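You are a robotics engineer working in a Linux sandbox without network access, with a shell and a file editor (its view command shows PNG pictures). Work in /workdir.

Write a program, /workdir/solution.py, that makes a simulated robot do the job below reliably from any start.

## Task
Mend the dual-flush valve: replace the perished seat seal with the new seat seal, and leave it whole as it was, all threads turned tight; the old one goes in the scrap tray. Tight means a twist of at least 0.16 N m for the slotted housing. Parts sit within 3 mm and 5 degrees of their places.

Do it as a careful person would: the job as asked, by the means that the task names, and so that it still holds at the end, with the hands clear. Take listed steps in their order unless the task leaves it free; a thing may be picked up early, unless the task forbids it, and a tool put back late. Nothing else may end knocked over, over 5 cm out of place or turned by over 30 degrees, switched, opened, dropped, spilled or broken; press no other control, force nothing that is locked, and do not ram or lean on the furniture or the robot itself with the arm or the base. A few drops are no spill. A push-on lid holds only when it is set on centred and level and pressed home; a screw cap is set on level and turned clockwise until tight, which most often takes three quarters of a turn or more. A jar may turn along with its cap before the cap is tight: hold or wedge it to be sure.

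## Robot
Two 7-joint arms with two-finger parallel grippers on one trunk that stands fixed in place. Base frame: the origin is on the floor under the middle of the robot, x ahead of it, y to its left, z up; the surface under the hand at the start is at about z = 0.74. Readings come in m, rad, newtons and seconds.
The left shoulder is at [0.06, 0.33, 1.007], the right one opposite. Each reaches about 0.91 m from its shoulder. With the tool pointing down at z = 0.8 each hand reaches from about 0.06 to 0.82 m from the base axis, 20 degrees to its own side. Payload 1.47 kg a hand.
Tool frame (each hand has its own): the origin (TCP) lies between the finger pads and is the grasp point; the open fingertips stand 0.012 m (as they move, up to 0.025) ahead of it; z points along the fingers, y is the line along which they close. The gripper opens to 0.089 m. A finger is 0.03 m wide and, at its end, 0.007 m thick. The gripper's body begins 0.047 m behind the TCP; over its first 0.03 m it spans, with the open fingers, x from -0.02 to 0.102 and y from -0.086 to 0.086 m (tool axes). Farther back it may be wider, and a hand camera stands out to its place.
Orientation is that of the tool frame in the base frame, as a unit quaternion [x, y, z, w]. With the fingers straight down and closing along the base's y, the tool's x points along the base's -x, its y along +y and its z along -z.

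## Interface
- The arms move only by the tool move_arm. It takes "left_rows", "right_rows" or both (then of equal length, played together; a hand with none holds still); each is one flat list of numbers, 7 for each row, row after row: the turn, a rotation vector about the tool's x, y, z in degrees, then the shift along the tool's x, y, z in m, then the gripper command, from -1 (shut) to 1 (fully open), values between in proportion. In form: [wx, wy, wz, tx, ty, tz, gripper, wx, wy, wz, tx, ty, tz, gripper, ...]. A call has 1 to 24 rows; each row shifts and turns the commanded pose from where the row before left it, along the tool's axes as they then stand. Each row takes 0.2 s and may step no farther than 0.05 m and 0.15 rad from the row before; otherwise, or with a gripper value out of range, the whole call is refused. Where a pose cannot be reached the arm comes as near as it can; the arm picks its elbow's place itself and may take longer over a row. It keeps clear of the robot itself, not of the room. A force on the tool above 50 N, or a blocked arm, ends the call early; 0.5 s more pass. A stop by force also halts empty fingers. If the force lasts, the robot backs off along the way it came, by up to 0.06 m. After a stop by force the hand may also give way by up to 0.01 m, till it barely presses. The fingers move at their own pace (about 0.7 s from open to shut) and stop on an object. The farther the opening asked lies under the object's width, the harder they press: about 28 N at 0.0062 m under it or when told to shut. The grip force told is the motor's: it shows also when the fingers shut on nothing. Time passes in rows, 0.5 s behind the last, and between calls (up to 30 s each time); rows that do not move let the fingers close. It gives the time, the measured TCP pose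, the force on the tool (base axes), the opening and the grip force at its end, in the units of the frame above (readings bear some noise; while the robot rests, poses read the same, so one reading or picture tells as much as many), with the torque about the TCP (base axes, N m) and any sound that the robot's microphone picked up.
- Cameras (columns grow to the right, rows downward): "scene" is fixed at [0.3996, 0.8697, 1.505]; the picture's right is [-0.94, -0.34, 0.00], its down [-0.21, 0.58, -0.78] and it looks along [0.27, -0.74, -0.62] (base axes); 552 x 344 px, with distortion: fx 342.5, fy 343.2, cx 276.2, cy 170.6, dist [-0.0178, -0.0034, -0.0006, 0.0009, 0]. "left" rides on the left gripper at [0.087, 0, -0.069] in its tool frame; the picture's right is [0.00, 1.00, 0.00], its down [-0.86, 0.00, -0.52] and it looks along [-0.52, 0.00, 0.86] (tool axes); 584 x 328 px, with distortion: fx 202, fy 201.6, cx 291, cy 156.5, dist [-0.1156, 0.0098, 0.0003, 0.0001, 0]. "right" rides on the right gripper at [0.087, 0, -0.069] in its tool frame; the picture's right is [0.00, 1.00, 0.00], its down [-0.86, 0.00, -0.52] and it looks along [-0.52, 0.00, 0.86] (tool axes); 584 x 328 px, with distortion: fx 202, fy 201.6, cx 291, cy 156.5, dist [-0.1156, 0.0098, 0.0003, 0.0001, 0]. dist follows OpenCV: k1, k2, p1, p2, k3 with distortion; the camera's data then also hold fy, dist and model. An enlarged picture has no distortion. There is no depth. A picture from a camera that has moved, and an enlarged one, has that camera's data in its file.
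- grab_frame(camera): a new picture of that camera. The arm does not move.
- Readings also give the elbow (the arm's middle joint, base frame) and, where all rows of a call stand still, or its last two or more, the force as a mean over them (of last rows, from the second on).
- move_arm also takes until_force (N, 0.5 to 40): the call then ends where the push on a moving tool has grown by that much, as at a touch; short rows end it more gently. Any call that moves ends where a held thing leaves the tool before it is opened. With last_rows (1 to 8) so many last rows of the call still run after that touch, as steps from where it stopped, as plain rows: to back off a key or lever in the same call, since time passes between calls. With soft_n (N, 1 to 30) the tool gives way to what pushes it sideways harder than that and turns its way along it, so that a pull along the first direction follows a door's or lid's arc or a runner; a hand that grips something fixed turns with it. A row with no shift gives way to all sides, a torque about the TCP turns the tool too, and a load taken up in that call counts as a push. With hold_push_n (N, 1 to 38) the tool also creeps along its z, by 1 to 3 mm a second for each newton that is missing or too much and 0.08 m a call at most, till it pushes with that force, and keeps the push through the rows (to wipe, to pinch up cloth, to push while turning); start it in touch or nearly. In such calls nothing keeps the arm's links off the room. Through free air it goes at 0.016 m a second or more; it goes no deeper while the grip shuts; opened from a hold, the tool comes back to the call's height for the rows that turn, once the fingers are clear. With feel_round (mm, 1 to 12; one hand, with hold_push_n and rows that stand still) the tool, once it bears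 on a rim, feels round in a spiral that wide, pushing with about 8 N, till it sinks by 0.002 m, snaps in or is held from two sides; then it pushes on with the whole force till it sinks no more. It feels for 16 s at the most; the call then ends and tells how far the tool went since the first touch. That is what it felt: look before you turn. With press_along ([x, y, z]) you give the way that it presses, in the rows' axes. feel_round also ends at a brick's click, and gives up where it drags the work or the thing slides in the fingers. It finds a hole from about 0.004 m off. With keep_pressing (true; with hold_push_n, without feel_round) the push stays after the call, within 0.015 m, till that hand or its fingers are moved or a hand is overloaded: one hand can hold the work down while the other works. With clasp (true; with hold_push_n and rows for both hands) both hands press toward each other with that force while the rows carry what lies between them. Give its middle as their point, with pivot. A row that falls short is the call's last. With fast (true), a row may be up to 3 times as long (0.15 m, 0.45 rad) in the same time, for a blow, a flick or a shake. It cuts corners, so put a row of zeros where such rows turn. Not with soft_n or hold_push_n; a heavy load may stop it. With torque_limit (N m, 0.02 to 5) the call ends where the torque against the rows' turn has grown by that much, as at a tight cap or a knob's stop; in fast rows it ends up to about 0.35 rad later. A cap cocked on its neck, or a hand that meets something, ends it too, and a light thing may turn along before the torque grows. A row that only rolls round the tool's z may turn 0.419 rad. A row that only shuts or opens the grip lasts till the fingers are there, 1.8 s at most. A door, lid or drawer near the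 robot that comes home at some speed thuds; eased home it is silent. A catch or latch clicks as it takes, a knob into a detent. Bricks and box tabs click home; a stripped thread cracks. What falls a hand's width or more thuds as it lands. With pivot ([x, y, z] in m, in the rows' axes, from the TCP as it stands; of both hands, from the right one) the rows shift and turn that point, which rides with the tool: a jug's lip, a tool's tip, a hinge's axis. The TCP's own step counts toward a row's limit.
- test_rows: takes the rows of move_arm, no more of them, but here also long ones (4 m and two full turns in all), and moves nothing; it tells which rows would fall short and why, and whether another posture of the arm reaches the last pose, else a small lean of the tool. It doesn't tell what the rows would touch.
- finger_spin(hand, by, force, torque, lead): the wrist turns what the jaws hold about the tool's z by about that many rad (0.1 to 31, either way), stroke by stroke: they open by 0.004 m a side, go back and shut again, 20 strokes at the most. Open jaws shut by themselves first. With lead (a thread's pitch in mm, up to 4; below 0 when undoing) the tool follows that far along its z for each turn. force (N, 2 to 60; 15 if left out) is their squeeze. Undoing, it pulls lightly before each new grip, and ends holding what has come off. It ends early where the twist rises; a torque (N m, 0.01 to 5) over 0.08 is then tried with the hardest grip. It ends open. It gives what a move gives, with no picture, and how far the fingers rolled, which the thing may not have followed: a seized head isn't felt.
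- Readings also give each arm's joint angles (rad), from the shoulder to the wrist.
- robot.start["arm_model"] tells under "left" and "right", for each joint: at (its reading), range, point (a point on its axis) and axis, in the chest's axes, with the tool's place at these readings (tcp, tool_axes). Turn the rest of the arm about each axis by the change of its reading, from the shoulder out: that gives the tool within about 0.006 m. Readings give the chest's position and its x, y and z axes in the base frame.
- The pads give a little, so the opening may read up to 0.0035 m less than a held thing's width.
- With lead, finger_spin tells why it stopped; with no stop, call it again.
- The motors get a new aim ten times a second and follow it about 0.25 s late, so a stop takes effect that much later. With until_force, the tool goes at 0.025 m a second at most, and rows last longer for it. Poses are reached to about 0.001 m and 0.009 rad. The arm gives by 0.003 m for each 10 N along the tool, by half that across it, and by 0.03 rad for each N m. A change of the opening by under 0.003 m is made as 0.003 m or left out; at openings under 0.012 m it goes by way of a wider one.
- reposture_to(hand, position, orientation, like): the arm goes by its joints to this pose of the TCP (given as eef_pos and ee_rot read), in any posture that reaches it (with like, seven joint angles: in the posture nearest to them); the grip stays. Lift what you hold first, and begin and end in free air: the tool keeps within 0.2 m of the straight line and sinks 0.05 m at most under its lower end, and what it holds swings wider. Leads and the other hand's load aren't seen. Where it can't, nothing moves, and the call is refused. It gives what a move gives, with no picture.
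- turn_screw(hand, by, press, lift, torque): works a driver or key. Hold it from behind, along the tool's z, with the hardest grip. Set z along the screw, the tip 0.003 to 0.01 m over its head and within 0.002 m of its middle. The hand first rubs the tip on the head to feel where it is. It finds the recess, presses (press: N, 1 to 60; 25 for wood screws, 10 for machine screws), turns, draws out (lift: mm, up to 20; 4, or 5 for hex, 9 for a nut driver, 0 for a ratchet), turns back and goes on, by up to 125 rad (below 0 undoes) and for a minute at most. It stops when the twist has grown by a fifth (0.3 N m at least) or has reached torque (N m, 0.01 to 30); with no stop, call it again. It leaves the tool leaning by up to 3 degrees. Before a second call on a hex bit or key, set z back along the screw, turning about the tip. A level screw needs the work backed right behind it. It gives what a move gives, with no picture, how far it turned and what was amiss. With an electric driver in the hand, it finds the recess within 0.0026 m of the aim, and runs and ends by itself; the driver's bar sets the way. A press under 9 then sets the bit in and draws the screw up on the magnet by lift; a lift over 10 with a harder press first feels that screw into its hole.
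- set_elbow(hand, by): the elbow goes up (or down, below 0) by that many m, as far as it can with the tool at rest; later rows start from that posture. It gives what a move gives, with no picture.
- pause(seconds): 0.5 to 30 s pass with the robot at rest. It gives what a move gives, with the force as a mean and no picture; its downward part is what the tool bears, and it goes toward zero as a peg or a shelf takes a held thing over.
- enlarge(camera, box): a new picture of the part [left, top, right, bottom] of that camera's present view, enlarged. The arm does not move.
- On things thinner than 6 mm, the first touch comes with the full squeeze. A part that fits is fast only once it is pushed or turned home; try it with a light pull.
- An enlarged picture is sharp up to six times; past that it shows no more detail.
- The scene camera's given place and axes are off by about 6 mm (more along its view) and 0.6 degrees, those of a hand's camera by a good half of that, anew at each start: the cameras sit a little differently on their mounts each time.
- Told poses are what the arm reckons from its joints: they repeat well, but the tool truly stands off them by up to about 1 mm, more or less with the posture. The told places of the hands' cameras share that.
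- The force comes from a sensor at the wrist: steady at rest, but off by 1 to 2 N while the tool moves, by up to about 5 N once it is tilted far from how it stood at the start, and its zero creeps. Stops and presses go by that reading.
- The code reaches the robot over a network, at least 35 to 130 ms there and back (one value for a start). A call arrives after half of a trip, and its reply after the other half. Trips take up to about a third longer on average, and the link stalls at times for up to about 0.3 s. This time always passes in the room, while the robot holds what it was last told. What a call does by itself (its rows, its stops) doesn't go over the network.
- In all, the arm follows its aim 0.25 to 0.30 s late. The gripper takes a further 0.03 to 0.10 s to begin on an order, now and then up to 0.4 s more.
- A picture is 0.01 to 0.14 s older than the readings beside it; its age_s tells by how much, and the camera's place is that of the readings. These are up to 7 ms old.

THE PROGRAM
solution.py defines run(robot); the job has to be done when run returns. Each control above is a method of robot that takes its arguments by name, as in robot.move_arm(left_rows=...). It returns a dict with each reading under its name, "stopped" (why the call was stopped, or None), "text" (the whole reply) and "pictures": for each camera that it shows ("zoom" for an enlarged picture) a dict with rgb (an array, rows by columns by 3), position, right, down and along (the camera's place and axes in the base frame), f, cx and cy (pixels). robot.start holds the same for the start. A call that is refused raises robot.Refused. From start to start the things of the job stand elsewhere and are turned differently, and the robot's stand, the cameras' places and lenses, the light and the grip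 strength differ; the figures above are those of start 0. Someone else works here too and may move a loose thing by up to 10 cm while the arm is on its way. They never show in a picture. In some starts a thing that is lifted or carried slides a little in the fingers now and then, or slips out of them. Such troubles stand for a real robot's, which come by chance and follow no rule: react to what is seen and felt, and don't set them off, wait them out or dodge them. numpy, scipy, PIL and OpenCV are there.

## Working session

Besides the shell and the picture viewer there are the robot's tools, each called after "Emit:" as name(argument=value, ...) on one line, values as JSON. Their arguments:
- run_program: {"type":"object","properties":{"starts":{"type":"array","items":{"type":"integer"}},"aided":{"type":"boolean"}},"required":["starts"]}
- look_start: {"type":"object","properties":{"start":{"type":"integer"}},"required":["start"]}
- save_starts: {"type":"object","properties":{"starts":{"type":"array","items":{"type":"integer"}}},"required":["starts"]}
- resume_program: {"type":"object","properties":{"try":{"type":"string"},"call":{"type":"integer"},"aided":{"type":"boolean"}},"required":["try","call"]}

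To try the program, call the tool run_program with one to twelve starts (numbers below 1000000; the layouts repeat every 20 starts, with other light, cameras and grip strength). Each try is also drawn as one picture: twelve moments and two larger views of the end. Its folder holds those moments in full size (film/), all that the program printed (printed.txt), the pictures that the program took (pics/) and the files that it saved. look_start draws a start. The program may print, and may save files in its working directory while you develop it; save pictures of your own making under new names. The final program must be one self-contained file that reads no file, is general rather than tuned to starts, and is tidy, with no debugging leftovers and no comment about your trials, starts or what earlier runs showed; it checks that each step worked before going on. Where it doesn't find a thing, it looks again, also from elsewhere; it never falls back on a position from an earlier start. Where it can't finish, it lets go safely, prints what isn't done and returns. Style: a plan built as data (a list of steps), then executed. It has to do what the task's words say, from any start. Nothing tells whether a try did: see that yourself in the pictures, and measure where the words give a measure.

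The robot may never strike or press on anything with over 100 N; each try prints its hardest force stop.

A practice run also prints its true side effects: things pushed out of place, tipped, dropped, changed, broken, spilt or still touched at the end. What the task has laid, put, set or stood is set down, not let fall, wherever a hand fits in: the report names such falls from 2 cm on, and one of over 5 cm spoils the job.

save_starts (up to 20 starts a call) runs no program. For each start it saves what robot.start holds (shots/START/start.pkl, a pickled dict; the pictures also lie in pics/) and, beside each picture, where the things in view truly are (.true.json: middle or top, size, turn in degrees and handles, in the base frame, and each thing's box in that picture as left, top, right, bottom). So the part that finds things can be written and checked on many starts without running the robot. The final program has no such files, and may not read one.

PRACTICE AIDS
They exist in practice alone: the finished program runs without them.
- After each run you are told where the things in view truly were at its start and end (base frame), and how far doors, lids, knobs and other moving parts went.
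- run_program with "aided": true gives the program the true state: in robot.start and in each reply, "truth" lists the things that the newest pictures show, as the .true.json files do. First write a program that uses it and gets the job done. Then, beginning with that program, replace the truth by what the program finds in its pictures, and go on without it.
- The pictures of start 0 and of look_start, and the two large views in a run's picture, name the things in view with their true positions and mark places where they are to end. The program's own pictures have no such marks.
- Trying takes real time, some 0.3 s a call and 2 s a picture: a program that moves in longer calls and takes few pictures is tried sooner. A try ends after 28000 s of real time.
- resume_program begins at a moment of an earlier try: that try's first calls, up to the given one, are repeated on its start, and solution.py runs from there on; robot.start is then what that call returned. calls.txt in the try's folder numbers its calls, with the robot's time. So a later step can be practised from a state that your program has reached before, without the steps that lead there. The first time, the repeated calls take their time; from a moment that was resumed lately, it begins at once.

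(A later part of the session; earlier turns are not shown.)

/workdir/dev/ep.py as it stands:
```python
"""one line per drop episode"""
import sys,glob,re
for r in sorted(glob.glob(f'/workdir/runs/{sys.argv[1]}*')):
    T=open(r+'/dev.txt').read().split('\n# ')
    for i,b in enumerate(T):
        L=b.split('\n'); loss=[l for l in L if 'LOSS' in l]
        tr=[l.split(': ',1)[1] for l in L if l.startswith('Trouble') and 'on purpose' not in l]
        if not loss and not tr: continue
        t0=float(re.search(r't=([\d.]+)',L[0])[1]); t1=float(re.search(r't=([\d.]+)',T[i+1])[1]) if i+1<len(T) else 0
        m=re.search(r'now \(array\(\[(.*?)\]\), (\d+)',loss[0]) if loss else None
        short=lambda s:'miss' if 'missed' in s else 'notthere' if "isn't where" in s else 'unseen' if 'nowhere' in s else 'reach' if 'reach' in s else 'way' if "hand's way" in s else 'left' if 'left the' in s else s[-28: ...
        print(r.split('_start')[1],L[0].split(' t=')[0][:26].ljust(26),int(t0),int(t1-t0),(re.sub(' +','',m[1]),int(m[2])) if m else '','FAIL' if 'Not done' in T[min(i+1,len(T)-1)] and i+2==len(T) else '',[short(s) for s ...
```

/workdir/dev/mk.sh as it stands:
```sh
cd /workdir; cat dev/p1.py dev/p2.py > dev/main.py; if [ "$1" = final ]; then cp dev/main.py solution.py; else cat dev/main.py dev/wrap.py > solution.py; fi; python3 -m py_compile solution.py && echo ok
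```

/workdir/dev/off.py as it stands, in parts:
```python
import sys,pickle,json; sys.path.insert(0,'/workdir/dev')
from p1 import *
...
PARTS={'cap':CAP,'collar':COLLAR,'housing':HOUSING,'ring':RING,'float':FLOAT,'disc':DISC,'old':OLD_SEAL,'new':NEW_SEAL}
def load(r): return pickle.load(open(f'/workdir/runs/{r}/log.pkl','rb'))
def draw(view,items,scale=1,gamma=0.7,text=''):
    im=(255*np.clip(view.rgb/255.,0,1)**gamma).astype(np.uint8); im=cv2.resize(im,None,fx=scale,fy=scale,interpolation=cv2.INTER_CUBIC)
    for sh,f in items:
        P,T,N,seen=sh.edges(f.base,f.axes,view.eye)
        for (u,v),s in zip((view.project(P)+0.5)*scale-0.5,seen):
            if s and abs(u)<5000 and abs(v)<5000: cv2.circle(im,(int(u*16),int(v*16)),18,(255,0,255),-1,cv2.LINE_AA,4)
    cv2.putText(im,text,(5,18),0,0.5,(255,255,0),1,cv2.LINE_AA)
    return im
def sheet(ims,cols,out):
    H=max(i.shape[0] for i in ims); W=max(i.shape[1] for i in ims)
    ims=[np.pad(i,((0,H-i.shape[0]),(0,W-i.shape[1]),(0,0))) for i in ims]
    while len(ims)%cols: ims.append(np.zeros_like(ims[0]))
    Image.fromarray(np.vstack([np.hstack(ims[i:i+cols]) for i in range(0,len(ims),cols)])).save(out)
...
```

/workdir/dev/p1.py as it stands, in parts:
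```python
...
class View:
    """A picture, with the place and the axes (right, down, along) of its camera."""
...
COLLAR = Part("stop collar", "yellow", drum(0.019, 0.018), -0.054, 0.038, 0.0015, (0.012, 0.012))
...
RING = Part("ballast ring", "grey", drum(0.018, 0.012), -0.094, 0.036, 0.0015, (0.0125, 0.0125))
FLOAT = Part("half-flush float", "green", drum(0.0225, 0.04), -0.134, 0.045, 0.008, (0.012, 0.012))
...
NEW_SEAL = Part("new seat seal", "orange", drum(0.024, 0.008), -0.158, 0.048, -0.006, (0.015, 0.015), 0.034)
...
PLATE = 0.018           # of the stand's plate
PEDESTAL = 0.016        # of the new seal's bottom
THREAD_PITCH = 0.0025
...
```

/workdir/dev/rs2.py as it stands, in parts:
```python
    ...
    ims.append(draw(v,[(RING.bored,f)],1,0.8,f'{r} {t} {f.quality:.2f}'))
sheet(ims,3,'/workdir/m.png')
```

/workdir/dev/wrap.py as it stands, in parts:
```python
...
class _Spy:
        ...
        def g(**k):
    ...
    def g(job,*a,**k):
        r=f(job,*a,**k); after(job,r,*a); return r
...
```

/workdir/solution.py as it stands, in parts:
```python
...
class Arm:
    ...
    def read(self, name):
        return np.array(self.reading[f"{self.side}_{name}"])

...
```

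Emit:
run_program(starts=[13,33,53,73,11,18,97,38,31,7,67,100], aided=true)

```text
start 13: the program ran to its end; ended at 694 s after 456 calls; force stops 0; side effects: none; picture: runs/046_start13/film.png
truly, at the start (base frame, m): new seat seal middle [0.723, 0.448, 0.76], turned -121.0 degrees; stop collar middle [0.71, 0.16, 0.934], turned -90.0 degrees; slotted housing middle [0.71, 0.16, 0.865], turned -90.0 degrees; top cap middle [0.71, 0.16, 0.974], turned -90.0 degrees; scrap top [0.703, -0.156, 0.744], turned -112.0 degrees
truly, at the end (base frame, m): new seat seal middle [0.709, 0.16, 0.825], turned -145.0 degrees; lift disc middle [0.71, 0.161, 0.837], turned -90.0 degrees; stop collar middle [0.71, 0.16, 0.934], turned -91.0 degrees; slotted housing middle [0.71, 0.16, 0.865], turned -68.0 degrees; top cap middle [0.71, 0.16, 0.974], turned -90.0 degrees; perished seat seal middle [0.692, -0.159, 0.748], turned -113.0 degrees; scrap top [0.703, -0.156, 0.744], turned -112.0 degrees
The valve is mended.

start 33: the program ran to its end; ended at 756 s after 464 calls; force stops 0; side effects: none; picture: runs/046_start33/film.png
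truly, at the start (base frame, m): new seat seal middle [0.723, 0.447, 0.76], turned -121.0 degrees; stop collar middle [0.71, 0.16, 0.934], turned -90.0 degrees; slotted housing middle [0.71, 0.16, 0.865], turned -90.0 degrees; top cap middle [0.71, 0.16, 0.974], turned -90.0 degrees; scrap top [0.702, -0.156, 0.744], turned -112.0 degrees
truly, at the end (base frame, m): new seat seal middle [0.71, 0.16, 0.825], turned -145.0 degrees; lift disc middle [0.711, 0.16, 0.837], turned -90.0 degrees; stop collar middle [0.71, 0.16, 0.934], turned -91.0 degrees; slotted housing middle [0.71, 0.16, 0.865], turned -72.0 degrees; top cap middle [0.71, 0.16, 0.974], turned -90.0 degrees; perished seat seal middle [0.696, -0.16, 0.748], turned -113.0 degrees; scrap top [0.702, -0.155, 0.744], turned -112.0 degrees
The valve is mended.

start 53: the program ran to its end; ended at 759 s after 478 calls; force stops 0; side effects: none; picture: runs/046_start53/film.png
truly, at the start (base frame, m): new seat seal middle [0.723, 0.448, 0.76], turned -121.0 degrees; stop collar middle [0.71, 0.16, 0.934], turned -90.0 degrees; slotted housing middle [0.71, 0.16, 0.865], turned -90.0 degrees; top cap middle [0.71, 0.16, 0.974], turned -90.0 degrees; scrap top [0.703, -0.156, 0.744], turned -112.0 degrees
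truly, at the end (base frame, m): new seat seal middle [0.71, 0.16, 0.825], turned -146.0 degrees; lift disc middle [0.711, 0.16, 0.837], turned -114.0 degrees; stop collar middle [0.71, 0.16, 0.934], turned -91.0 degrees; slotted housing middle [0.71, 0.16, 0.865], turned -68.0 degrees; top cap middle [0.71, 0.16, 0.974], turned -90.0 degrees; perished seat seal middle [0.695, -0.159, 0.748], turned -112.0 degrees; scrap top [0.703, -0.155, 0.744], turned -112.0 degrees
Trouble while trying to fit the lift disc: the fingers missed the lift disc
The valve is mended.

start 73: the program ran to its end; ended at 733 s after 479 calls; force stops 0; side effects: none; picture: runs/046_start73/film.png
truly, at the start (base frame, m): new seat seal middle [0.723, 0.448, 0.76], turned -121.0 degrees; stop collar middle [0.71, 0.16, 0.934], turned -90.0 degrees; slotted housing middle [0.71, 0.16, 0.865], turned -90.0 degrees; top cap middle [0.71, 0.16, 0.974], turned -90.0 degrees; scrap top [0.703, -0.156, 0.744], turned -112.0 degrees
truly, at the end (base frame, m): new seat seal middle [0.71, 0.16, 0.825], turned -145.0 degrees; lift disc middle [0.71, 0.16, 0.837], turned -90.0 degrees; stop collar middle [0.71, 0.16, 0.934], turned -90.0 degrees; slotted housing middle [0.71, 0.16, 0.865], turned -73.0 degrees; top cap middle [0.71, 0.16, 0.974], turned -90.0 degrees; perished seat seal middle [0.7, -0.158, 0.748], turned -108.0 degrees; scrap top [0.703, -0.155, 0.744], turned -112.0 degrees
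Trouble while trying to fit the float: the half-flush float isn't where it seemed to be
The valve is mended.

start 11: the program ran to its end; ended at 733 s after 462 calls; force stops 0; side effects: none; picture: runs/046_start11/film.png
truly, at the start (base frame, m): new seat seal middle [0.625, 0.311, 0.76], turned -71.0 degrees; stop collar middle [0.61, 0.06, 0.934], turned -90.0 degrees; slotted housing middle [0.61, 0.06, 0.865], turned -90.0 degrees; top cap middle [0.61, 0.06, 0.974], turned -90.0 degrees; scrap top [0.628, -0.193, 0.744], turned -88.0 degrees
truly, at the end (base frame, m): new seat seal middle [0.609, 0.06, 0.825], turned -93.0 degrees; lift disc middle [0.611, 0.06, 0.837], turned -89.0 degrees; stop collar middle [0.61, 0.06, 0.934], turned -90.0 degrees; slotted housing middle [0.61, 0.06, 0.865], turned -67.0 degrees; top cap middle [0.61, 0.06, 0.974], turned -90.0 degrees; perished seat seal middle [0.62, -0.198, 0.748], turned -113.0 degrees; scrap top [0.628, -0.193, 0.744], turned -88.0 degrees
The valve is mended.

start 18: the program ran to its end; ended at 743 s after 504 calls; force stops 0; side effects: none; picture: runs/046_start18/film.png
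truly, at the start (base frame, m): new seat seal middle [0.646, 0.307, 0.76], turned -70.0 degrees; stop collar middle [0.61, 0.01, 0.934], turned -90.0 degrees; slotted housing middle [0.61, 0.01, 0.865], turned -90.0 degrees; top cap middle [0.61, 0.01, 0.974], turned -90.0 degrees; perished seat seal middle [0.61, 0.01, 0.825], turned -90.0 degrees; scrap top [0.594, -0.237, 0.744], turned -67.0 degrees
truly, at the end (base frame, m): new seat seal middle [0.609, 0.011, 0.825], turned -96.0 degrees; lift disc middle [0.609, 0.01, 0.837], turned -90.0 degrees; stop collar middle [0.61, 0.01, 0.934], turned -117.0 degrees; slotted housing middle [0.61, 0.01, 0.865], turned -77.0 degrees; top cap middle [0.61, 0.01, 0.974], turned -90.0 degrees; perished seat seal middle [0.588, -0.24, 0.748], turned -110.0 degrees; scrap top [0.595, -0.236, 0.744], turned -67.0 degrees
Trouble while trying to take off the stop collar: stopped in row 19 (left hand): the held thing left the tool; the commanded pose is now the measured one
The valve is mended.

start 97: the program ran to its end; ended at 804 s after 531 calls; force stops 0; side effects: none; picture: runs/046_start97/film.png
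truly, at the start (base frame, m): new seat seal middle [0.696, 0.206, 0.76], turned -103.0 degrees; stop collar middle [0.66, -0.09, 0.934], turned -90.0 degrees; slotted housing middle [0.66, -0.09, 0.865], turned -90.0 degrees; top cap middle [0.66, -0.09, 0.974], turned -90.0 degrees; scrap top [0.647, -0.353, 0.744], turned -95.0 degrees
truly, at the end (base frame, m): new seat seal middle [0.661, -0.089, 0.825], turned -121.0 degrees; stop collar middle [0.661, -0.09, 0.934], turned -90.0 degrees; slotted housing middle [0.66, -0.09, 0.865], turned -70.0 degrees; top cap middle [0.66, -0.09, 0.974], turned -91.0 degrees; perished seat seal middle [0.635, -0.353, 0.748], turned -117.0 degrees; scrap top [0.647, -0.353, 0.744], turned -95.0 degrees
Trouble while trying to take off the float: stopped in row 24 (right hand): the held thing left the tool; the commanded pose is now the measured one
The valve is mended.

start 38: the program ran to its end; ended at 691 s after 468 calls; force stops 0; side effects: none; picture: runs/046_start38/film.png
truly, at the start (base frame, m): new seat seal middle [0.646, 0.307, 0.76], turned -70.0 degrees; stop collar middle [0.61, 0.01, 0.934], turned -90.0 degrees; slotted housing middle [0.61, 0.01, 0.865], turned -90.0 degrees; top cap middle [0.61, 0.01, 0.974], turned -90.0 degrees; perished seat seal middle [0.61, 0.01, 0.825], turned -90.0 degrees; scrap top [0.594, -0.237, 0.744], turned -67.0 degrees
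truly, at the end (base frame, m): new seat seal middle [0.61, 0.01, 0.825], turned -96.0 degrees; lift disc middle [0.61, 0.01, 0.837], turned -90.0 degrees; stop collar middle [0.61, 0.011, 0.934], turned -91.0 degrees; slotted housing middle [0.61, 0.01, 0.865], turned -70.0 degrees; top cap middle [0.61, 0.01, 0.974], turned -91.0 degrees; perished seat seal middle [0.59, -0.241, 0.748], turned -110.0 degrees; scrap top [0.595, -0.237, 0.744], turned -67.0 degrees
The valve is mended.

start 31: the program ran to its end; ended at 748 s after 467 calls; force stops 0; side effects: none; picture: runs/046_start31/film.png
truly, at the start (base frame, m): new seat seal middle [0.625, 0.311, 0.76], turned -71.0 degrees; stop collar middle [0.61, 0.06, 0.934], turned -90.0 degrees; slotted housing middle [0.61, 0.06, 0.865], turned -90.0 degrees; top cap middle [0.61, 0.06, 0.974], turned -90.0 degrees; perished seat seal middle [0.61, 0.06, 0.825], turned -90.0 degrees; scrap top [0.628, -0.193, 0.744], turned -88.0 degrees
truly, at the end (base frame, m): new seat seal middle [0.61, 0.06, 0.825], turned -93.0 degrees; lift disc middle [0.611, 0.06, 0.837], turned -89.0 degrees; stop collar middle [0.611, 0.06, 0.934], turned -90.0 degrees; slotted housing middle [0.61, 0.06, 0.865], turned -103.0 degrees; top cap middle [0.61, 0.06, 0.974], turned -90.0 degrees; perished seat seal middle [0.621, -0.196, 0.748], turned -111.0 degrees; scrap top [0.629, -0.193, 0.744], turned -88.0 degrees
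The valve is mended.

start 7: the program ran to its end; ended at 754 s after 473 calls; force stops 0; side effects: none; picture: runs/046_start7/film.png
truly, at the start (base frame, m): new seat seal middle [0.642, 0.372, 0.76], turned -82.0 degrees; stop collar middle [0.61, 0.06, 0.934], turned -90.0 degrees; slotted housing middle [0.61, 0.06, 0.865], turned -90.0 degrees; top cap middle [0.61, 0.06, 0.974], turned -90.0 degrees; scrap top [0.657, -0.233, 0.744], turned -59.0 degrees
truly, at the end (base frame, m): new seat seal middle [0.61, 0.059, 0.825], turned -112.0 degrees; lift disc middle [0.611, 0.06, 0.837], turned -111.0 degrees; stop collar middle [0.61, 0.06, 0.934], turned -89.0 degrees; slotted housing middle [0.61, 0.06, 0.865], turned -70.0 degrees; top cap middle [0.61, 0.06, 0.974], turned -90.0 degrees; perished seat seal middle [0.653, -0.236, 0.748], turned -117.0 degrees; scrap top [0.658, -0.233, 0.744], turned -59.0 degrees
Trouble while trying to fit the lift disc: the lift disc isn't where it seemed to be
The valve is mended.

start 67: the program ran to its end; ended at 888 s after 608 calls; force stops 0; side effects: none; picture: runs/046_start67/film.png
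truly, at the start (base frame, m): new seat seal middle [0.642, 0.372, 0.76], turned -82.0 degrees; stop collar middle [0.61, 0.06, 0.934], turned -90.0 degrees; slotted housing middle [0.61, 0.06, 0.865], turned -90.0 degrees; top cap middle [0.61, 0.06, 0.974], turned -90.0 degrees; scrap top [0.657, -0.233, 0.744], turned -59.0 degrees
truly, at the end (base frame, m): new seat seal middle [0.609, 0.06, 0.825], turned -112.0 degrees; lift disc middle [0.61, 0.06, 0.837], turned -81.0 degrees; half-flush float middle [0.61, 0.06, 0.865], turned -90.0 degrees; stop collar middle [0.611, 0.06, 0.934], turned -89.0 degrees; slotted housing middle [0.61, 0.06, 0.865], turned -70.0 degrees; top cap middle [0.61, 0.06, 0.974], turned -90.0 degrees; perished seat seal middle [0.648, -0.238, 0.748], turned -112.0 degrees; scrap top [0.658, -0.233, 0.744], turned -59.0 degrees
Trouble while trying to fit the lift disc: stopped in row 1 (left hand): the held thing left the tool; the commanded pose is now the measured one
Trouble while trying to fit the ballast ring: the ballast ring isn't where it seemed to be
The valve is mended.

start 100: the program ran to its end; ended at 702 s after 459 calls; force stops 0; side effects: none; picture: runs/046_start100/film.png
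truly, at the start (base frame, m): new seat seal middle [0.623, 0.455, 0.76], turned -83.0 degrees; stop collar middle [0.61, 0.16, 0.934], turned -90.0 degrees; slotted housing middle [0.61, 0.16, 0.865], turned -90.0 degrees; top cap middle [0.61, 0.16, 0.974], turned -90.0 degrees; scrap top [0.612, -0.101, 0.744], turned -57.0 degrees
truly, at the end (base frame, m): new seat seal middle [0.61, 0.16, 0.825], turned -113.0 degrees; lift disc middle [0.61, 0.161, 0.837], turned -90.0 degrees; half-flush float middle [0.61, 0.16, 0.865], turned -79.0 degrees; stop collar middle [0.611, 0.16, 0.934], turned -86.0 degrees; slotted housing middle [0.61, 0.16, 0.865], turned -73.0 degrees; top cap middle [0.61, 0.16, 0.974], turned -89.0 degrees; perished seat seal middle [0.608, -0.093, 0.748], turned -110.0 degrees; scrap top [0.612, -0.101, 0.744], turned -57.0 degrees
The valve is mended.
```

```bash
cd /workdir && python3 dev/ep.py 046; cat > dev/fl.py <<'EOF'
import sys,glob; sys.path.insert(0,'/workdir/dev')
from off import *
got={}
for r in sorted(glob.glob('/workdir/runs/0[34]*'),reverse=True):
    try: L=pickle.load(open(r+'/log.pkl','rb'))
    except Exception as e: continue
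    for e in L:
        if e.get('tag')!='measure': continue
        for P,w in ((COLLAR,'collar'),(FLOAT,'float'),(RING,'ballast'),(NEW_SEAL,'new seal')):
            t=e['truth'].get(P.name)
            if t and w in e['step'] and (t['tilt']>175 or t['tilt']<3):
                k=(w,t['tilt']>90); got.setdefault(k,[])
                if len(got[k])<2 and r not in [g[0] for g in got[k]]: got[k].append((r,e))
ims=[]
for w in('collar','float','ballast','new seal'):
    for fl in(False,True):
        G=got.get((w,fl),[])
        for i in range(2):
            if i<len(G):
                r,e=G[i]; im=draw(View(e['pic']),[],1,0.7,f"{w} {'FLIPPED' if fl else 'up'} {r[-11:]}")[:,72:512].copy(); cv2.putText(im,f"{w} {'FLIPPED' if fl else 'up'}",(5,40),0,0.6,(255,255,0),1); ims.append(im)
            else: ims.append(np.zeros((328,440,3),np.uint8))
sheet(ims,4,'/workdir/m.png')
EOF
python3 dev/fl.py
```

```text
18 take off the stop collar   45 70 ('-0.176,-0.125,0.008', 0)  ['left']
53 fit the lift disc          386 78   ['miss']
67 fit the lift disc          366 196 ('-0.311,0.621,0.008', 0)  ['left']
67 fit the ballast ring       611 67   ['notthere']
7 fit the lift disc          385 74   ['notthere']
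73 fit the float              428 64   ['notthere']
97 take off the float         194 124 ('-0.096,-0.409,0.023', 90)  ['left']
```

View /workdir/m.png

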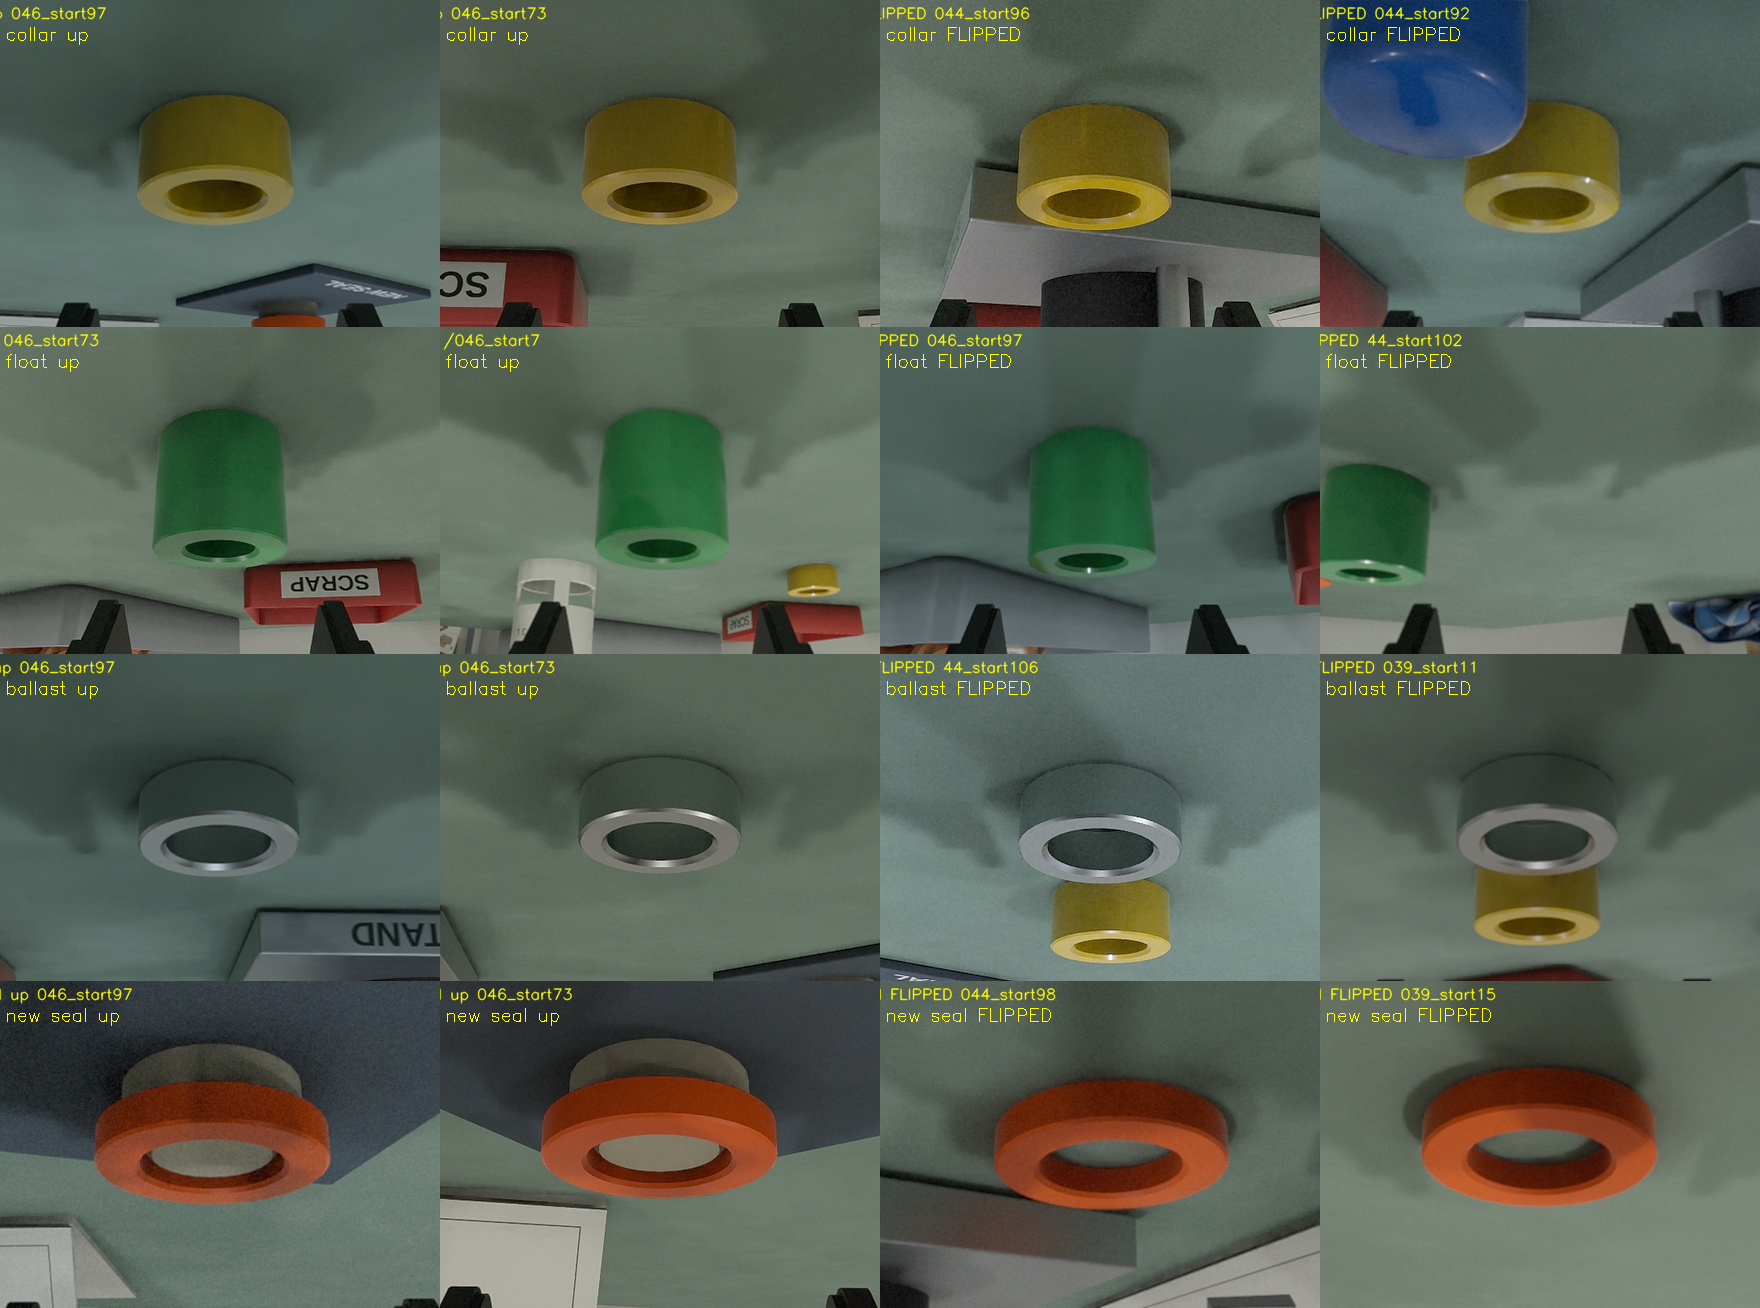

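```bash
cd /workdir && sh dev/mk.sh final && wc -l solution.py && awk 'length>120' solution.py | wc -l; python3 - <<'EOF'
import ast,re,collections
s=open('/workdir/solution.py').read(); t=ast.parse(s)
names=[n.name for n in ast.walk(t) if isinstance(n,(ast.FunctionDef,ast.ClassDef))]
for n in t.body:
    if isinstance(n,ast.Assign):
        for x in ast.walk(n.targets[0]):
            if isinstance(x,ast.Name): names.append(x.id)
for n in ast.walk(t):
    if isinstance(n,ast.Attribute) and isinstance(n.ctx,ast.Store): names.append(n.attr)
    if isinstance(n,ast.AnnAssign): names.append(n.target.id)
print('used once:',[n for n in set(names) if len(re.findall(r'\b'+n+r'\b',s))<2])
for f in ast.walk(t):
    if isinstance(f,ast.FunctionDef):
        st={x.id for x in ast.walk(f) if isinstance(x,ast.Name) and isinstance(x.ctx,ast.Store)}|{a.arg for a in f.args.args}
        ld={x.id for x in ast.walk(f) if isinstance(x,ast.Name) and isinstance(x.ctx,ast.Load)}
        if st-ld-{'_','self'}: print(f.name,st-ld-{'_','self'})
print(re.findall(r'.*(?:truth|open\(|pickle|debug|trial|TODO|start \d|print\().*',s))
EOF
grep -n '#' solution.py | grep -v -- '-----' | cut -c1-150
```

```text
ok
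1657 solution.py
0
used once: ['run']
['            print(f"Trouble while trying to {title}: {mishap}")', '                print(f"Trouble while getting clear: {mishap}")', '            print("Not done: " + "; ".join(title for title, *_ in PLAN[number:-1]))', '    print("The valve is mended.")']
74:    points: int = 0         # on those edges
203:    # Each edge of the finger on the +y side: its two ends and its outward side, in mm.
223:# Each colour: its hue's middle and half width (degrees), its least and most saturation.
251:        self.grain = max(1.0, picture["f"] / 260)  # pixels to the finest step worth looking at
271:        if colour == "brown":       # it is so dull that the colour cast has to be taken out first
313:    # An edge is chosen as the eye would see it, but placed in linear light, where blur doesn't shift it.
369:    seat: float            # the height of its bottom on the valve, from the tube's top
370:    width: float           # where it is pinched
371:    pinch: float           # the height of the fingers' lowest corner over its bottom
372:    bores: tuple           # the radii of its openings below and on top
373:    grip: float = 0.0      # the opening asked for to hold it; the fingers shut fully on all but rubber
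374:    rights: float = 16     # the tilt (degrees) from which it surely falls back on its bottom
435:RING_FACE = Shape(((0.018, 0.0115, 0.012, 0.0, 0.0),), (0.0, 0.0125))   # its sides only mirror their surroundings
439:TUBE_HEIGHT = 0.239     # of its top over the table
440:PLATE = 0.018           # of the stand's plate
441:PEDESTAL = 0.016        # of the new seal's bottom
443:THREAD_TURN = 735       # degrees from tight to free
444:STROKE = 245            # degrees that the wrist turns the housing in one grip
445:TIGHT = 0.25            # N m
461:    if part is RING and np.linalg.norm(view.eye - bases[0]) < 0.2:      # a low view shows the table in its face
501:PAD = 0.015             # half a finger's width
502:WRIST = 0.247           # how far it lies behind the TCP
503:LEAN = 42               # degrees: the gripper's body clears the tube, and its camera the table
504:LEAN_RANGE = (-68, 45)  # between these the hand can bring its fingertips down on the table
506:SWING = 16              # degrees by which a hand heads outward, away from its wrist's stop
597:SWIFT, FAST, BRISK, SLOW = 0.0499, 0.04, 0.005, 0.0025      # m a row
598:REACH = 0.82            # from the shoulder, for the hand leaning forward
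798:        self.lying = {}         # parts off the valve: where each was last seen
799:        self.held = self.hold = self.held_width = None  # the part in the hand, its pose in the tool, its width there
800:        self.spent = []         # the tool's axes in approaches that came to nothing
801:        self.balked = None      # the arm that last failed to get at a place
802:        self.misses = []        # places where a close look didn't show the part sought
803:        self.wound = 0.0        # degrees by which the wrist is rolled over the housing
804:        self.screwed = THREAD_TURN      # degrees by which the housing is screwed on
1038:        if self.tube is not None:       # the clutter round the work has patches of every colour
1065:        if part.one_way and abs(slant) < 0.3:       # seen side on, its ends look alike
1219:        if part.rubber:     # it goes soft as it leaves the tube, and would drop back if that took long
1298:        # A part laid on its side is best taken again if its top doesn't point away from the arm.
1331:        if part.shape.height > 0.03:    # a tall part has to be plumb
1519:        self.take(part, self.tray.base + [0.03, 0, 0])      # the hand stands steeper there, which costs reach
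```

Emit:
run_program(starts=[107,108,109,110,111,112,113,114,115,116,117,118])

```text
start 107: the program ran to its end; ended at 724 s after 478 calls; force stops 0; side effects: none; picture: runs/047_start107/film.png
truly, at the start (base frame, m): new seat seal middle [0.642, 0.372, 0.76], turned -82.0 degrees; stop collar middle [0.61, 0.06, 0.934], turned -90.0 degrees; slotted housing middle [0.61, 0.06, 0.865], turned -90.0 degrees; top cap middle [0.61, 0.06, 0.974], turned -90.0 degrees; scrap top [0.657, -0.233, 0.744], turned -59.0 degrees
truly, at the end (base frame, m): new seat seal middle [0.61, 0.06, 0.825], turned -112.0 degrees; lift disc middle [0.61, 0.06, 0.837], turned -89.0 degrees; stop collar middle [0.609, 0.06, 0.934], turned -89.0 degrees; slotted housing middle [0.61, 0.06, 0.865], turned -70.0 degrees; top cap middle [0.61, 0.06, 0.974], turned -90.0 degrees; perished seat seal middle [0.65, -0.235, 0.748], turned -107.0 degrees; scrap top [0.658, -0.233, 0.744], turned -59.0 degrees
Trouble while trying to take off the ballast ring: stopped in row 4 (left hand): the held thing left the tool; the commanded pose is now the measured one
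The valve is mended.

start 108: the program ran to its end; ended at 738 s after 490 calls; force stops 0; side effects: none; picture: runs/047_start108/film.png
truly, at the start (base frame, m): new seat seal middle [0.659, 0.198, 0.76], turned -94.0 degrees; stop collar middle [0.66, -0.09, 0.934], turned -90.0 degrees; slotted housing middle [0.66, -0.09, 0.865], turned -90.0 degrees; top cap middle [0.66, -0.09, 0.974], turned -90.0 degrees; perished seat seal middle [0.66, -0.09, 0.825], turned -90.0 degrees; scrap top [0.647, -0.344, 0.744], turned -64.0 degrees
truly, at the end (base frame, m): new seat seal middle [0.659, -0.09, 0.825], turned -118.0 degrees; stop collar middle [0.66, -0.09, 0.934], turned -94.0 degrees; slotted housing middle [0.66, -0.09, 0.865], turned -67.0 degrees; top cap middle [0.66, -0.09, 0.974], turned -75.0 degrees; perished seat seal middle [0.637, -0.344, 0.748], turned -106.0 degrees; scrap top [0.647, -0.344, 0.744], turned -64.0 degrees
Trouble while trying to press on the top cap: the top cap isn't where it seemed to be
The valve is mended.

start 109: the program ran to its end; ended at 702 s after 461 calls; force stops 0; side effects: none; picture: runs/047_start109/film.png
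truly, at the start (base frame, m): new seat seal middle [0.634, 0.261, 0.76], turned -99.0 degrees; stop collar middle [0.61, -0.04, 0.934], turned -90.0 degrees; slotted housing middle [0.61, -0.04, 0.865], turned -90.0 degrees; top cap middle [0.61, -0.04, 0.974], turned -90.0 degrees; scrap top [0.617, -0.266, 0.744], turned -74.0 degrees
truly, at the end (base frame, m): new seat seal middle [0.609, -0.04, 0.825], turned -124.0 degrees; stop collar middle [0.61, -0.039, 0.934], turned -90.0 degrees; slotted housing middle [0.61, -0.04, 0.865], turned -69.0 degrees; top cap middle [0.61, -0.04, 0.974], turned -90.0 degrees; perished seat seal middle [0.607, -0.27, 0.748], turned -112.0 degrees; scrap top [0.617, -0.266, 0.744], turned -74.0 degrees
The valve is mended.

start 110: the program ran to its end; ended at 740 s after 483 calls; force stops 0; side effects: none; picture: runs/047_start110/film.png
truly, at the start (base frame, m): new seat seal middle [0.651, 0.123, 0.76], turned -93.0 degrees; stop collar middle [0.66, -0.19, 0.934], turned -90.0 degrees; slotted housing middle [0.66, -0.19, 0.865], turned -90.0 degrees; top cap middle [0.66, -0.19, 0.974], turned -90.0 degrees; scrap top [0.672, -0.462, 0.744], turned -83.0 degrees
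truly, at the end (base frame, m): new seat seal middle [0.66, -0.19, 0.825], turned -118.0 degrees; stop collar middle [0.66, -0.189, 0.934], turned -90.0 degrees; slotted housing middle [0.66, -0.19, 0.865], turned -69.0 degrees; top cap middle [0.66, -0.19, 0.974], turned -90.0 degrees; perished seat seal middle [0.664, -0.461, 0.748], turned -114.0 degrees; scrap top [0.673, -0.461, 0.744], turned -83.0 degrees
Trouble while trying to take off the ballast ring: stopped in row 7 (right hand): the held thing left the tool; the commanded pose is now the measured one
The valve is mended.

start 111: the program ran to its end; ended at 755 s after 489 calls; force stops 0; side effects: none; picture: runs/047_start111/film.png
truly, at the start (base frame, m): new seat seal middle [0.625, 0.311, 0.76], turned -71.0 degrees; stop collar middle [0.61, 0.06, 0.934], turned -90.0 degrees; slotted housing middle [0.61, 0.06, 0.865], turned -90.0 degrees; top cap middle [0.61, 0.06, 0.974], turned -90.0 degrees; scrap top [0.628, -0.193, 0.744], turned -88.0 degrees
truly, at the end (base frame, m): new seat seal middle [0.61, 0.06, 0.825], turned -92.0 degrees; lift disc middle [0.61, 0.059, 0.837], turned -85.0 degrees; stop collar middle [0.609, 0.06, 0.934], turned -88.0 degrees; slotted housing middle [0.61, 0.06, 0.865], turned -70.0 degrees; top cap middle [0.61, 0.06, 0.974], turned -90.0 degrees; perished seat seal middle [0.62, -0.198, 0.748], turned -113.0 degrees; scrap top [0.628, -0.193, 0.744], turned -88.0 degrees
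Trouble while trying to take off the ballast ring: stopped in row 4 (left hand): the held thing left the tool; the commanded pose is now the measured one
Trouble while trying to take off the lift disc: stopped in row 13 (left hand): the held thing left the tool; the commanded pose is now the measured one
The valve is mended.

start 112: the program ran to its end; ended at 831 s after 627 calls; force stops 0; side effects: none; picture: runs/047_start112/film.png
truly, at the start (base frame, m): new seat seal middle [0.623, 0.573, 0.76], turned -108.0 degrees; stop collar middle [0.61, 0.26, 0.934], turned -90.0 degrees; slotted housing middle [0.61, 0.26, 0.865], turned -90.0 degrees; top cap middle [0.61, 0.26, 0.974], turned -90.0 degrees; scrap top [0.673, 0.004, 0.744], turned -80.0 degrees
truly, at the end (base frame, m): half-flush float middle [0.61, 0.261, 0.865], turned -93.0 degrees; stop collar middle [0.61, 0.26, 0.934], turned -93.0 degrees; slotted housing middle [0.61, 0.26, 0.865], turned -69.0 degrees; top cap middle [0.61, 0.26, 0.974], turned -90.0 degrees; perished seat seal middle [0.667, 0.006, 0.748], turned -92.0 degrees; scrap top [0.674, 0.004, 0.744], turned -80.0 degrees
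Trouble while trying to lay the perished seal in the scrap tray: the hand can't get at the place of the perished seat seal
The valve is mended.

start 113: the program ran to its end; ended at 740 s after 487 calls; force stops 0; side effects: none; picture: runs/047_start113/film.png
truly, at the start (base frame, m): new seat seal middle [0.723, 0.448, 0.76], turned -121.0 degrees; stop collar middle [0.71, 0.16, 0.934], turned -90.0 degrees; slotted housing middle [0.71, 0.16, 0.865], turned -90.0 degrees; top cap middle [0.71, 0.16, 0.974], turned -90.0 degrees; scrap top [0.703, -0.156, 0.744], turned -112.0 degrees
truly, at the end (base frame, m): new seat seal middle [0.71, 0.161, 0.825], turned -145.0 degrees; lift disc middle [0.71, 0.161, 0.837], turned -90.0 degrees; stop collar middle [0.711, 0.16, 0.934], turned -90.0 degrees; slotted housing middle [0.71, 0.16, 0.865], turned -69.0 degrees; top cap middle [0.71, 0.16, 0.974], turned -89.0 degrees; perished seat seal middle [0.694, -0.157, 0.748], turned -102.0 degrees; scrap top [0.703, -0.155, 0.744], turned -112.0 degrees
Trouble while trying to fit the ballast ring: stopped in row 6 (left hand): the held thing left the tool; the commanded pose is now the measured one
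The valve is mended.

start 114: the program ran to its end; ended at 735 s after 482 calls; force stops 0; side effects: none; picture: runs/047_start114/film.png
truly, at the start (base frame, m): new seat seal middle [0.597, 0.278, 0.76], turned -55.0 degrees; stop collar middle [0.61, -0.04, 0.934], turned -90.0 degrees; slotted housing middle [0.61, -0.04, 0.865], turned -90.0 degrees; top cap middle [0.61, -0.04, 0.974], turned -90.0 degrees; scrap top [0.653, -0.28, 0.744], turned -89.0 degrees
truly, at the end (base frame, m): new seat seal middle [0.61, -0.04, 0.825], turned -83.0 degrees; stop collar middle [0.61, -0.04, 0.934], turned -90.0 degrees; slotted housing middle [0.61, -0.04, 0.865], turned -67.0 degrees; top cap middle [0.61, -0.04, 0.974], turned -91.0 degrees; perished seat seal middle [0.645, -0.28, 0.748], turned -113.0 degrees; scrap top [0.653, -0.279, 0.744], turned -89.0 degrees
Trouble while trying to fit the float: the half-flush float isn't where it seemed to be
The valve is mended.

start 115: the program ran to its end; ended at 684 s after 458 calls; force stops 0; side effects: none; picture: runs/047_start115/film.png
truly, at the start (base frame, m): new seat seal middle [0.664, 0.159, 0.76], turned -109.0 degrees; stop collar middle [0.66, -0.09, 0.934], turned -90.0 degrees; slotted housing middle [0.66, -0.09, 0.865], turned -90.0 degrees; top cap middle [0.66, -0.09, 0.974], turned -90.0 degrees; scrap top [0.686, -0.385, 0.744], turned -80.0 degrees
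truly, at the end (base frame, m): new seat seal middle [0.659, -0.089, 0.825], turned -136.0 degrees; stop collar middle [0.659, -0.09, 0.934], turned -90.0 degrees; slotted housing middle [0.66, -0.09, 0.865], turned -69.0 degrees; top cap middle [0.66, -0.09, 0.974], turned -91.0 degrees; perished seat seal middle [0.675, -0.386, 0.748], turned -120.0 degrees; scrap top [0.687, -0.385, 0.744], turned -80.0 degrees
The valve is mended.

start 116: the program ran to its end; ended at 692 s after 461 calls; force stops 0; side effects: none; picture: runs/047_start116/film.png
truly, at the start (base frame, m): new seat seal middle [0.613, 0.221, 0.76], turned -112.0 degrees; stop collar middle [0.61, -0.09, 0.934], turned -90.0 degrees; slotted housing middle [0.61, -0.09, 0.865], turned -90.0 degrees; top cap middle [0.61, -0.09, 0.974], turned -90.0 degrees; scrap top [0.605, -0.351, 0.744], turned -94.0 degrees
truly, at the end (base frame, m): new seat seal middle [0.61, -0.089, 0.825], turned -138.0 degrees; stop collar middle [0.61, -0.089, 0.934], turned -91.0 degrees; slotted housing middle [0.61, -0.09, 0.865], turned -69.0 degrees; top cap middle [0.61, -0.09, 0.974], turned -91.0 degrees; perished seat seal middle [0.599, -0.353, 0.748], turned -117.0 degrees; scrap top [0.605, -0.351, 0.744], turned -94.0 degrees
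The valve is mended.

start 117: the program ran to its end; ended at 723 s after 461 calls; force stops 0; side effects: none; picture: runs/047_start117/film.png
truly, at the start (base frame, m): new seat seal middle [0.696, 0.205, 0.76], turned -103.0 degrees; stop collar middle [0.66, -0.09, 0.934], turned -90.0 degrees; slotted housing middle [0.66, -0.09, 0.865], turned -90.0 degrees; top cap middle [0.66, -0.09, 0.974], turned -90.0 degrees; scrap top [0.647, -0.354, 0.744], turned -95.0 degrees
truly, at the end (base frame, m): new seat seal middle [0.66, -0.091, 0.825], turned -125.0 degrees; stop collar middle [0.66, -0.09, 0.934], turned -91.0 degrees; slotted housing middle [0.66, -0.09, 0.865], turned -69.0 degrees; top cap middle [0.66, -0.09, 0.974], turned -91.0 degrees; perished seat seal middle [0.638, -0.356, 0.748], turned -116.0 degrees; scrap top [0.647, -0.353, 0.744], turned -95.0 degrees
The valve is mended.

start 118: the program ran to its end; ended at 701 s after 458 calls; force stops 0; side effects: none; picture: runs/047_start118/film.png
truly, at the start (base frame, m): new seat seal middle [0.646, 0.307, 0.76], turned -70.0 degrees; stop collar middle [0.61, 0.01, 0.934], turned -90.0 degrees; slotted housing middle [0.61, 0.01, 0.865], turned -90.0 degrees; top cap middle [0.61, 0.01, 0.974], turned -90.0 degrees; perished seat seal middle [0.61, 0.01, 0.825], turned -90.0 degrees; scrap top [0.594, -0.237, 0.744], turned -67.0 degrees
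truly, at the end (base frame, m): new seat seal middle [0.609, 0.01, 0.825], turned -97.0 degrees; lift disc middle [0.61, 0.009, 0.837], turned -90.0 degrees; stop collar middle [0.61, 0.01, 0.934], turned -91.0 degrees; slotted housing middle [0.61, 0.01, 0.865], turned -68.0 degrees; top cap middle [0.61, 0.01, 0.974], turned -91.0 degrees; perished seat seal middle [0.588, -0.241, 0.748], turned -109.0 degrees; scrap top [0.594, -0.237, 0.744], turned -67.0 degrees
The valve is mended.
```

```bash
cd /workdir && head -5 runs/047_start112/calls.txt | cut -c1-300; for s in 107 110 111 113; do echo == $s; grep -n -B5 -A2 "left the tool" runs/047_start$s/calls.txt | cut -c1-210; done; ls runs/047_start112/pics | wc -l
```

```text
1 0.1 s test_rows
2 0.2 s test_rows
3 2.0 s move_arm
4 2.1 s test_rows
5 2.2 s test_rows
== 107
== 110
== 111
== 113
152
```

View /workdir/runs/047_start112/film.png

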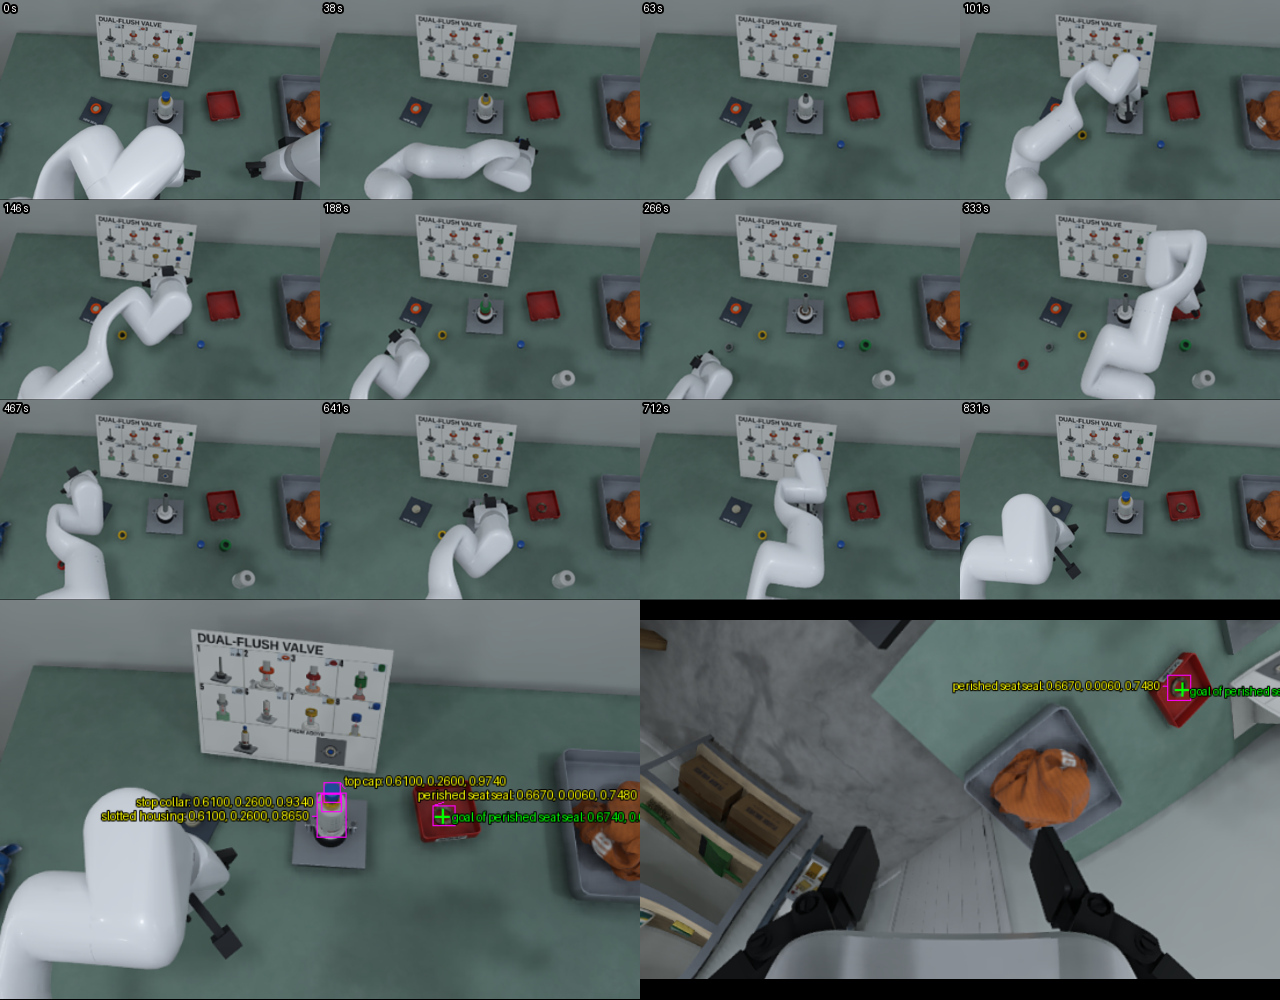

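```bash
cd /workdir && cp solution.py dev/final_v1.py && sh dev/mk.sh && sed -n 170,330p runs/047_start112/calls.txt | awk '{printf "%s:%s:%s  ", $1,$2,substr($4,1,6)} END{print ""}'
```

```text
ok
170:274.8:move_a  171:274.9:test_r  172:278.1:move_a  173:279.7:move_a  174:283.1:move_a  175:286.4:move_a  176:287.4:move_a  177:288.8:move_a  178:291.0:move_a  179:291.1:enlarg  180:291.3:test_r  181:291.4:test_r  182:292.2:move_a  183:292.6:test_r  184:292.7:test_r  185:294.9:move_a  186:295.1:test_r  187:295.2:grab_f  188:296.3:test_r  189:296.4:test_r  190:297.4:move_a  191:297.7:test_r  192:297.8:test_r  193:299.6:move_a  194:299.8:test_r  195:299.9:test_r  196:303.4:move_a  197:303.5:grab_f  198:304.6:test_r  199:304.7:test_r  200:306.5:move_a  201:306.8:test_r  202:306.9:test_r  203:309.8:move_a  204:310.0:test_r  205:310.1:test_r  206:310.2:test_r  207:311.3:move_a  208:311.6:test_r  209:311.7:test_r  210:312.8:move_a  211:313.0:test_r  212:313.1:test_r  213:313.2:test_r  214:314.3:move_a  215:314.6:test_r  216:314.7:test_r  217:315.8:move_a  218:316.0:test_r  219:316.1:test_r  220:316.2:test_r  221:317.2:move_a  222:317.6:test_r  223:317.6:test_r  224:318.7:move_a  225:318.9:test_r  226:319.0:test_r  227:319.1:test_r  228:320.1:move_a  229:320.4:test_r  230:320.5:test_r  231:321.5:move_a  232:321.8:test_r  233:321.9:test_r  234:322.0:test_r  235:323.1:move_a  236:323.5:test_r  237:323.6:test_r  238:324.6:move_a  239:324.8:test_r  240:324.9:test_r  241:325.0:test_r  242:326.1:move_a  243:326.4:test_r  244:326.5:test_r  245:327.5:move_a  246:327.8:test_r  247:327.9:test_r  248:328.0:test_r  249:329.0:move_a  250:332.6:repost  251:333.0:test_r  252:333.1:test_r  253:333.2:test_r  254:334.2:move_a  255:334.5:test_r  256:334.6:test_r  257:338.4:move_a  258:338.6:test_r  259:338.7:test_r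  260:338.8:test_r  261:340.0:move_a  262:340.3:test_r  263:340.4:test_r  264:341.5:move_a  265:341.7:test_r  266:341.8:test_r  267:341.9:test_r  268:342.9:move_a  269:343.3:test_r  270:343.4:test_r  271:344.4:move_a  272:344.6:test_r  273:346.8:pause  274:346.9:test_r  275:347.0:enlarg  276:347.4:test_r  277:352.2:move_a  278:354.6:move_a  279:360.0:move_a  280:361.1:move_a  281:363.9:move_a  282:365.1:move_a  283:367.4:move_a  284:369.0:move_a  285:369.1:test_r  286:369.2:test_r  287:370.2:move_a  288:377.5:repost  289:377.6:test_r  290:378.8:move_a  291:378.9:enlarg  292:379.8:move_a  293:379.9:test_r  294:380.0:test_r  295:382.3:move_a  296:383.1:move_a  297:383.9:move_a  298:384.0:enlarg  299:384.3:test_r  300:388.1:move_a  301:388.2:grab_f  302:389.2:enlarg  303:390.9:move_a  304:391.0:test_r  305:391.1:test_r  306:394.2:move_a  307:394.3:test_r  308:398.7:move_a  309:398.8:enlarg  310:399.0:enlarg  311:399.6:test_r  312:401.8:move_a  313:403.5:move_a  314:408.3:move_a  315:408.4:enlarg  316:409.4:move_a  317:411.4:move_a  318:412.6:move_a  319:413.8:move_a  320:414.9:move_a  321:414.9:enlarg  322:416.8:move_a  323:416.9:test_r  324:419.5:move_a  325:419.6:grab_f  326:420.6:test_r  327:422.6:move_a  328:425.2:move_a  329:431.4:move_a  330:433.8:move_a  
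```

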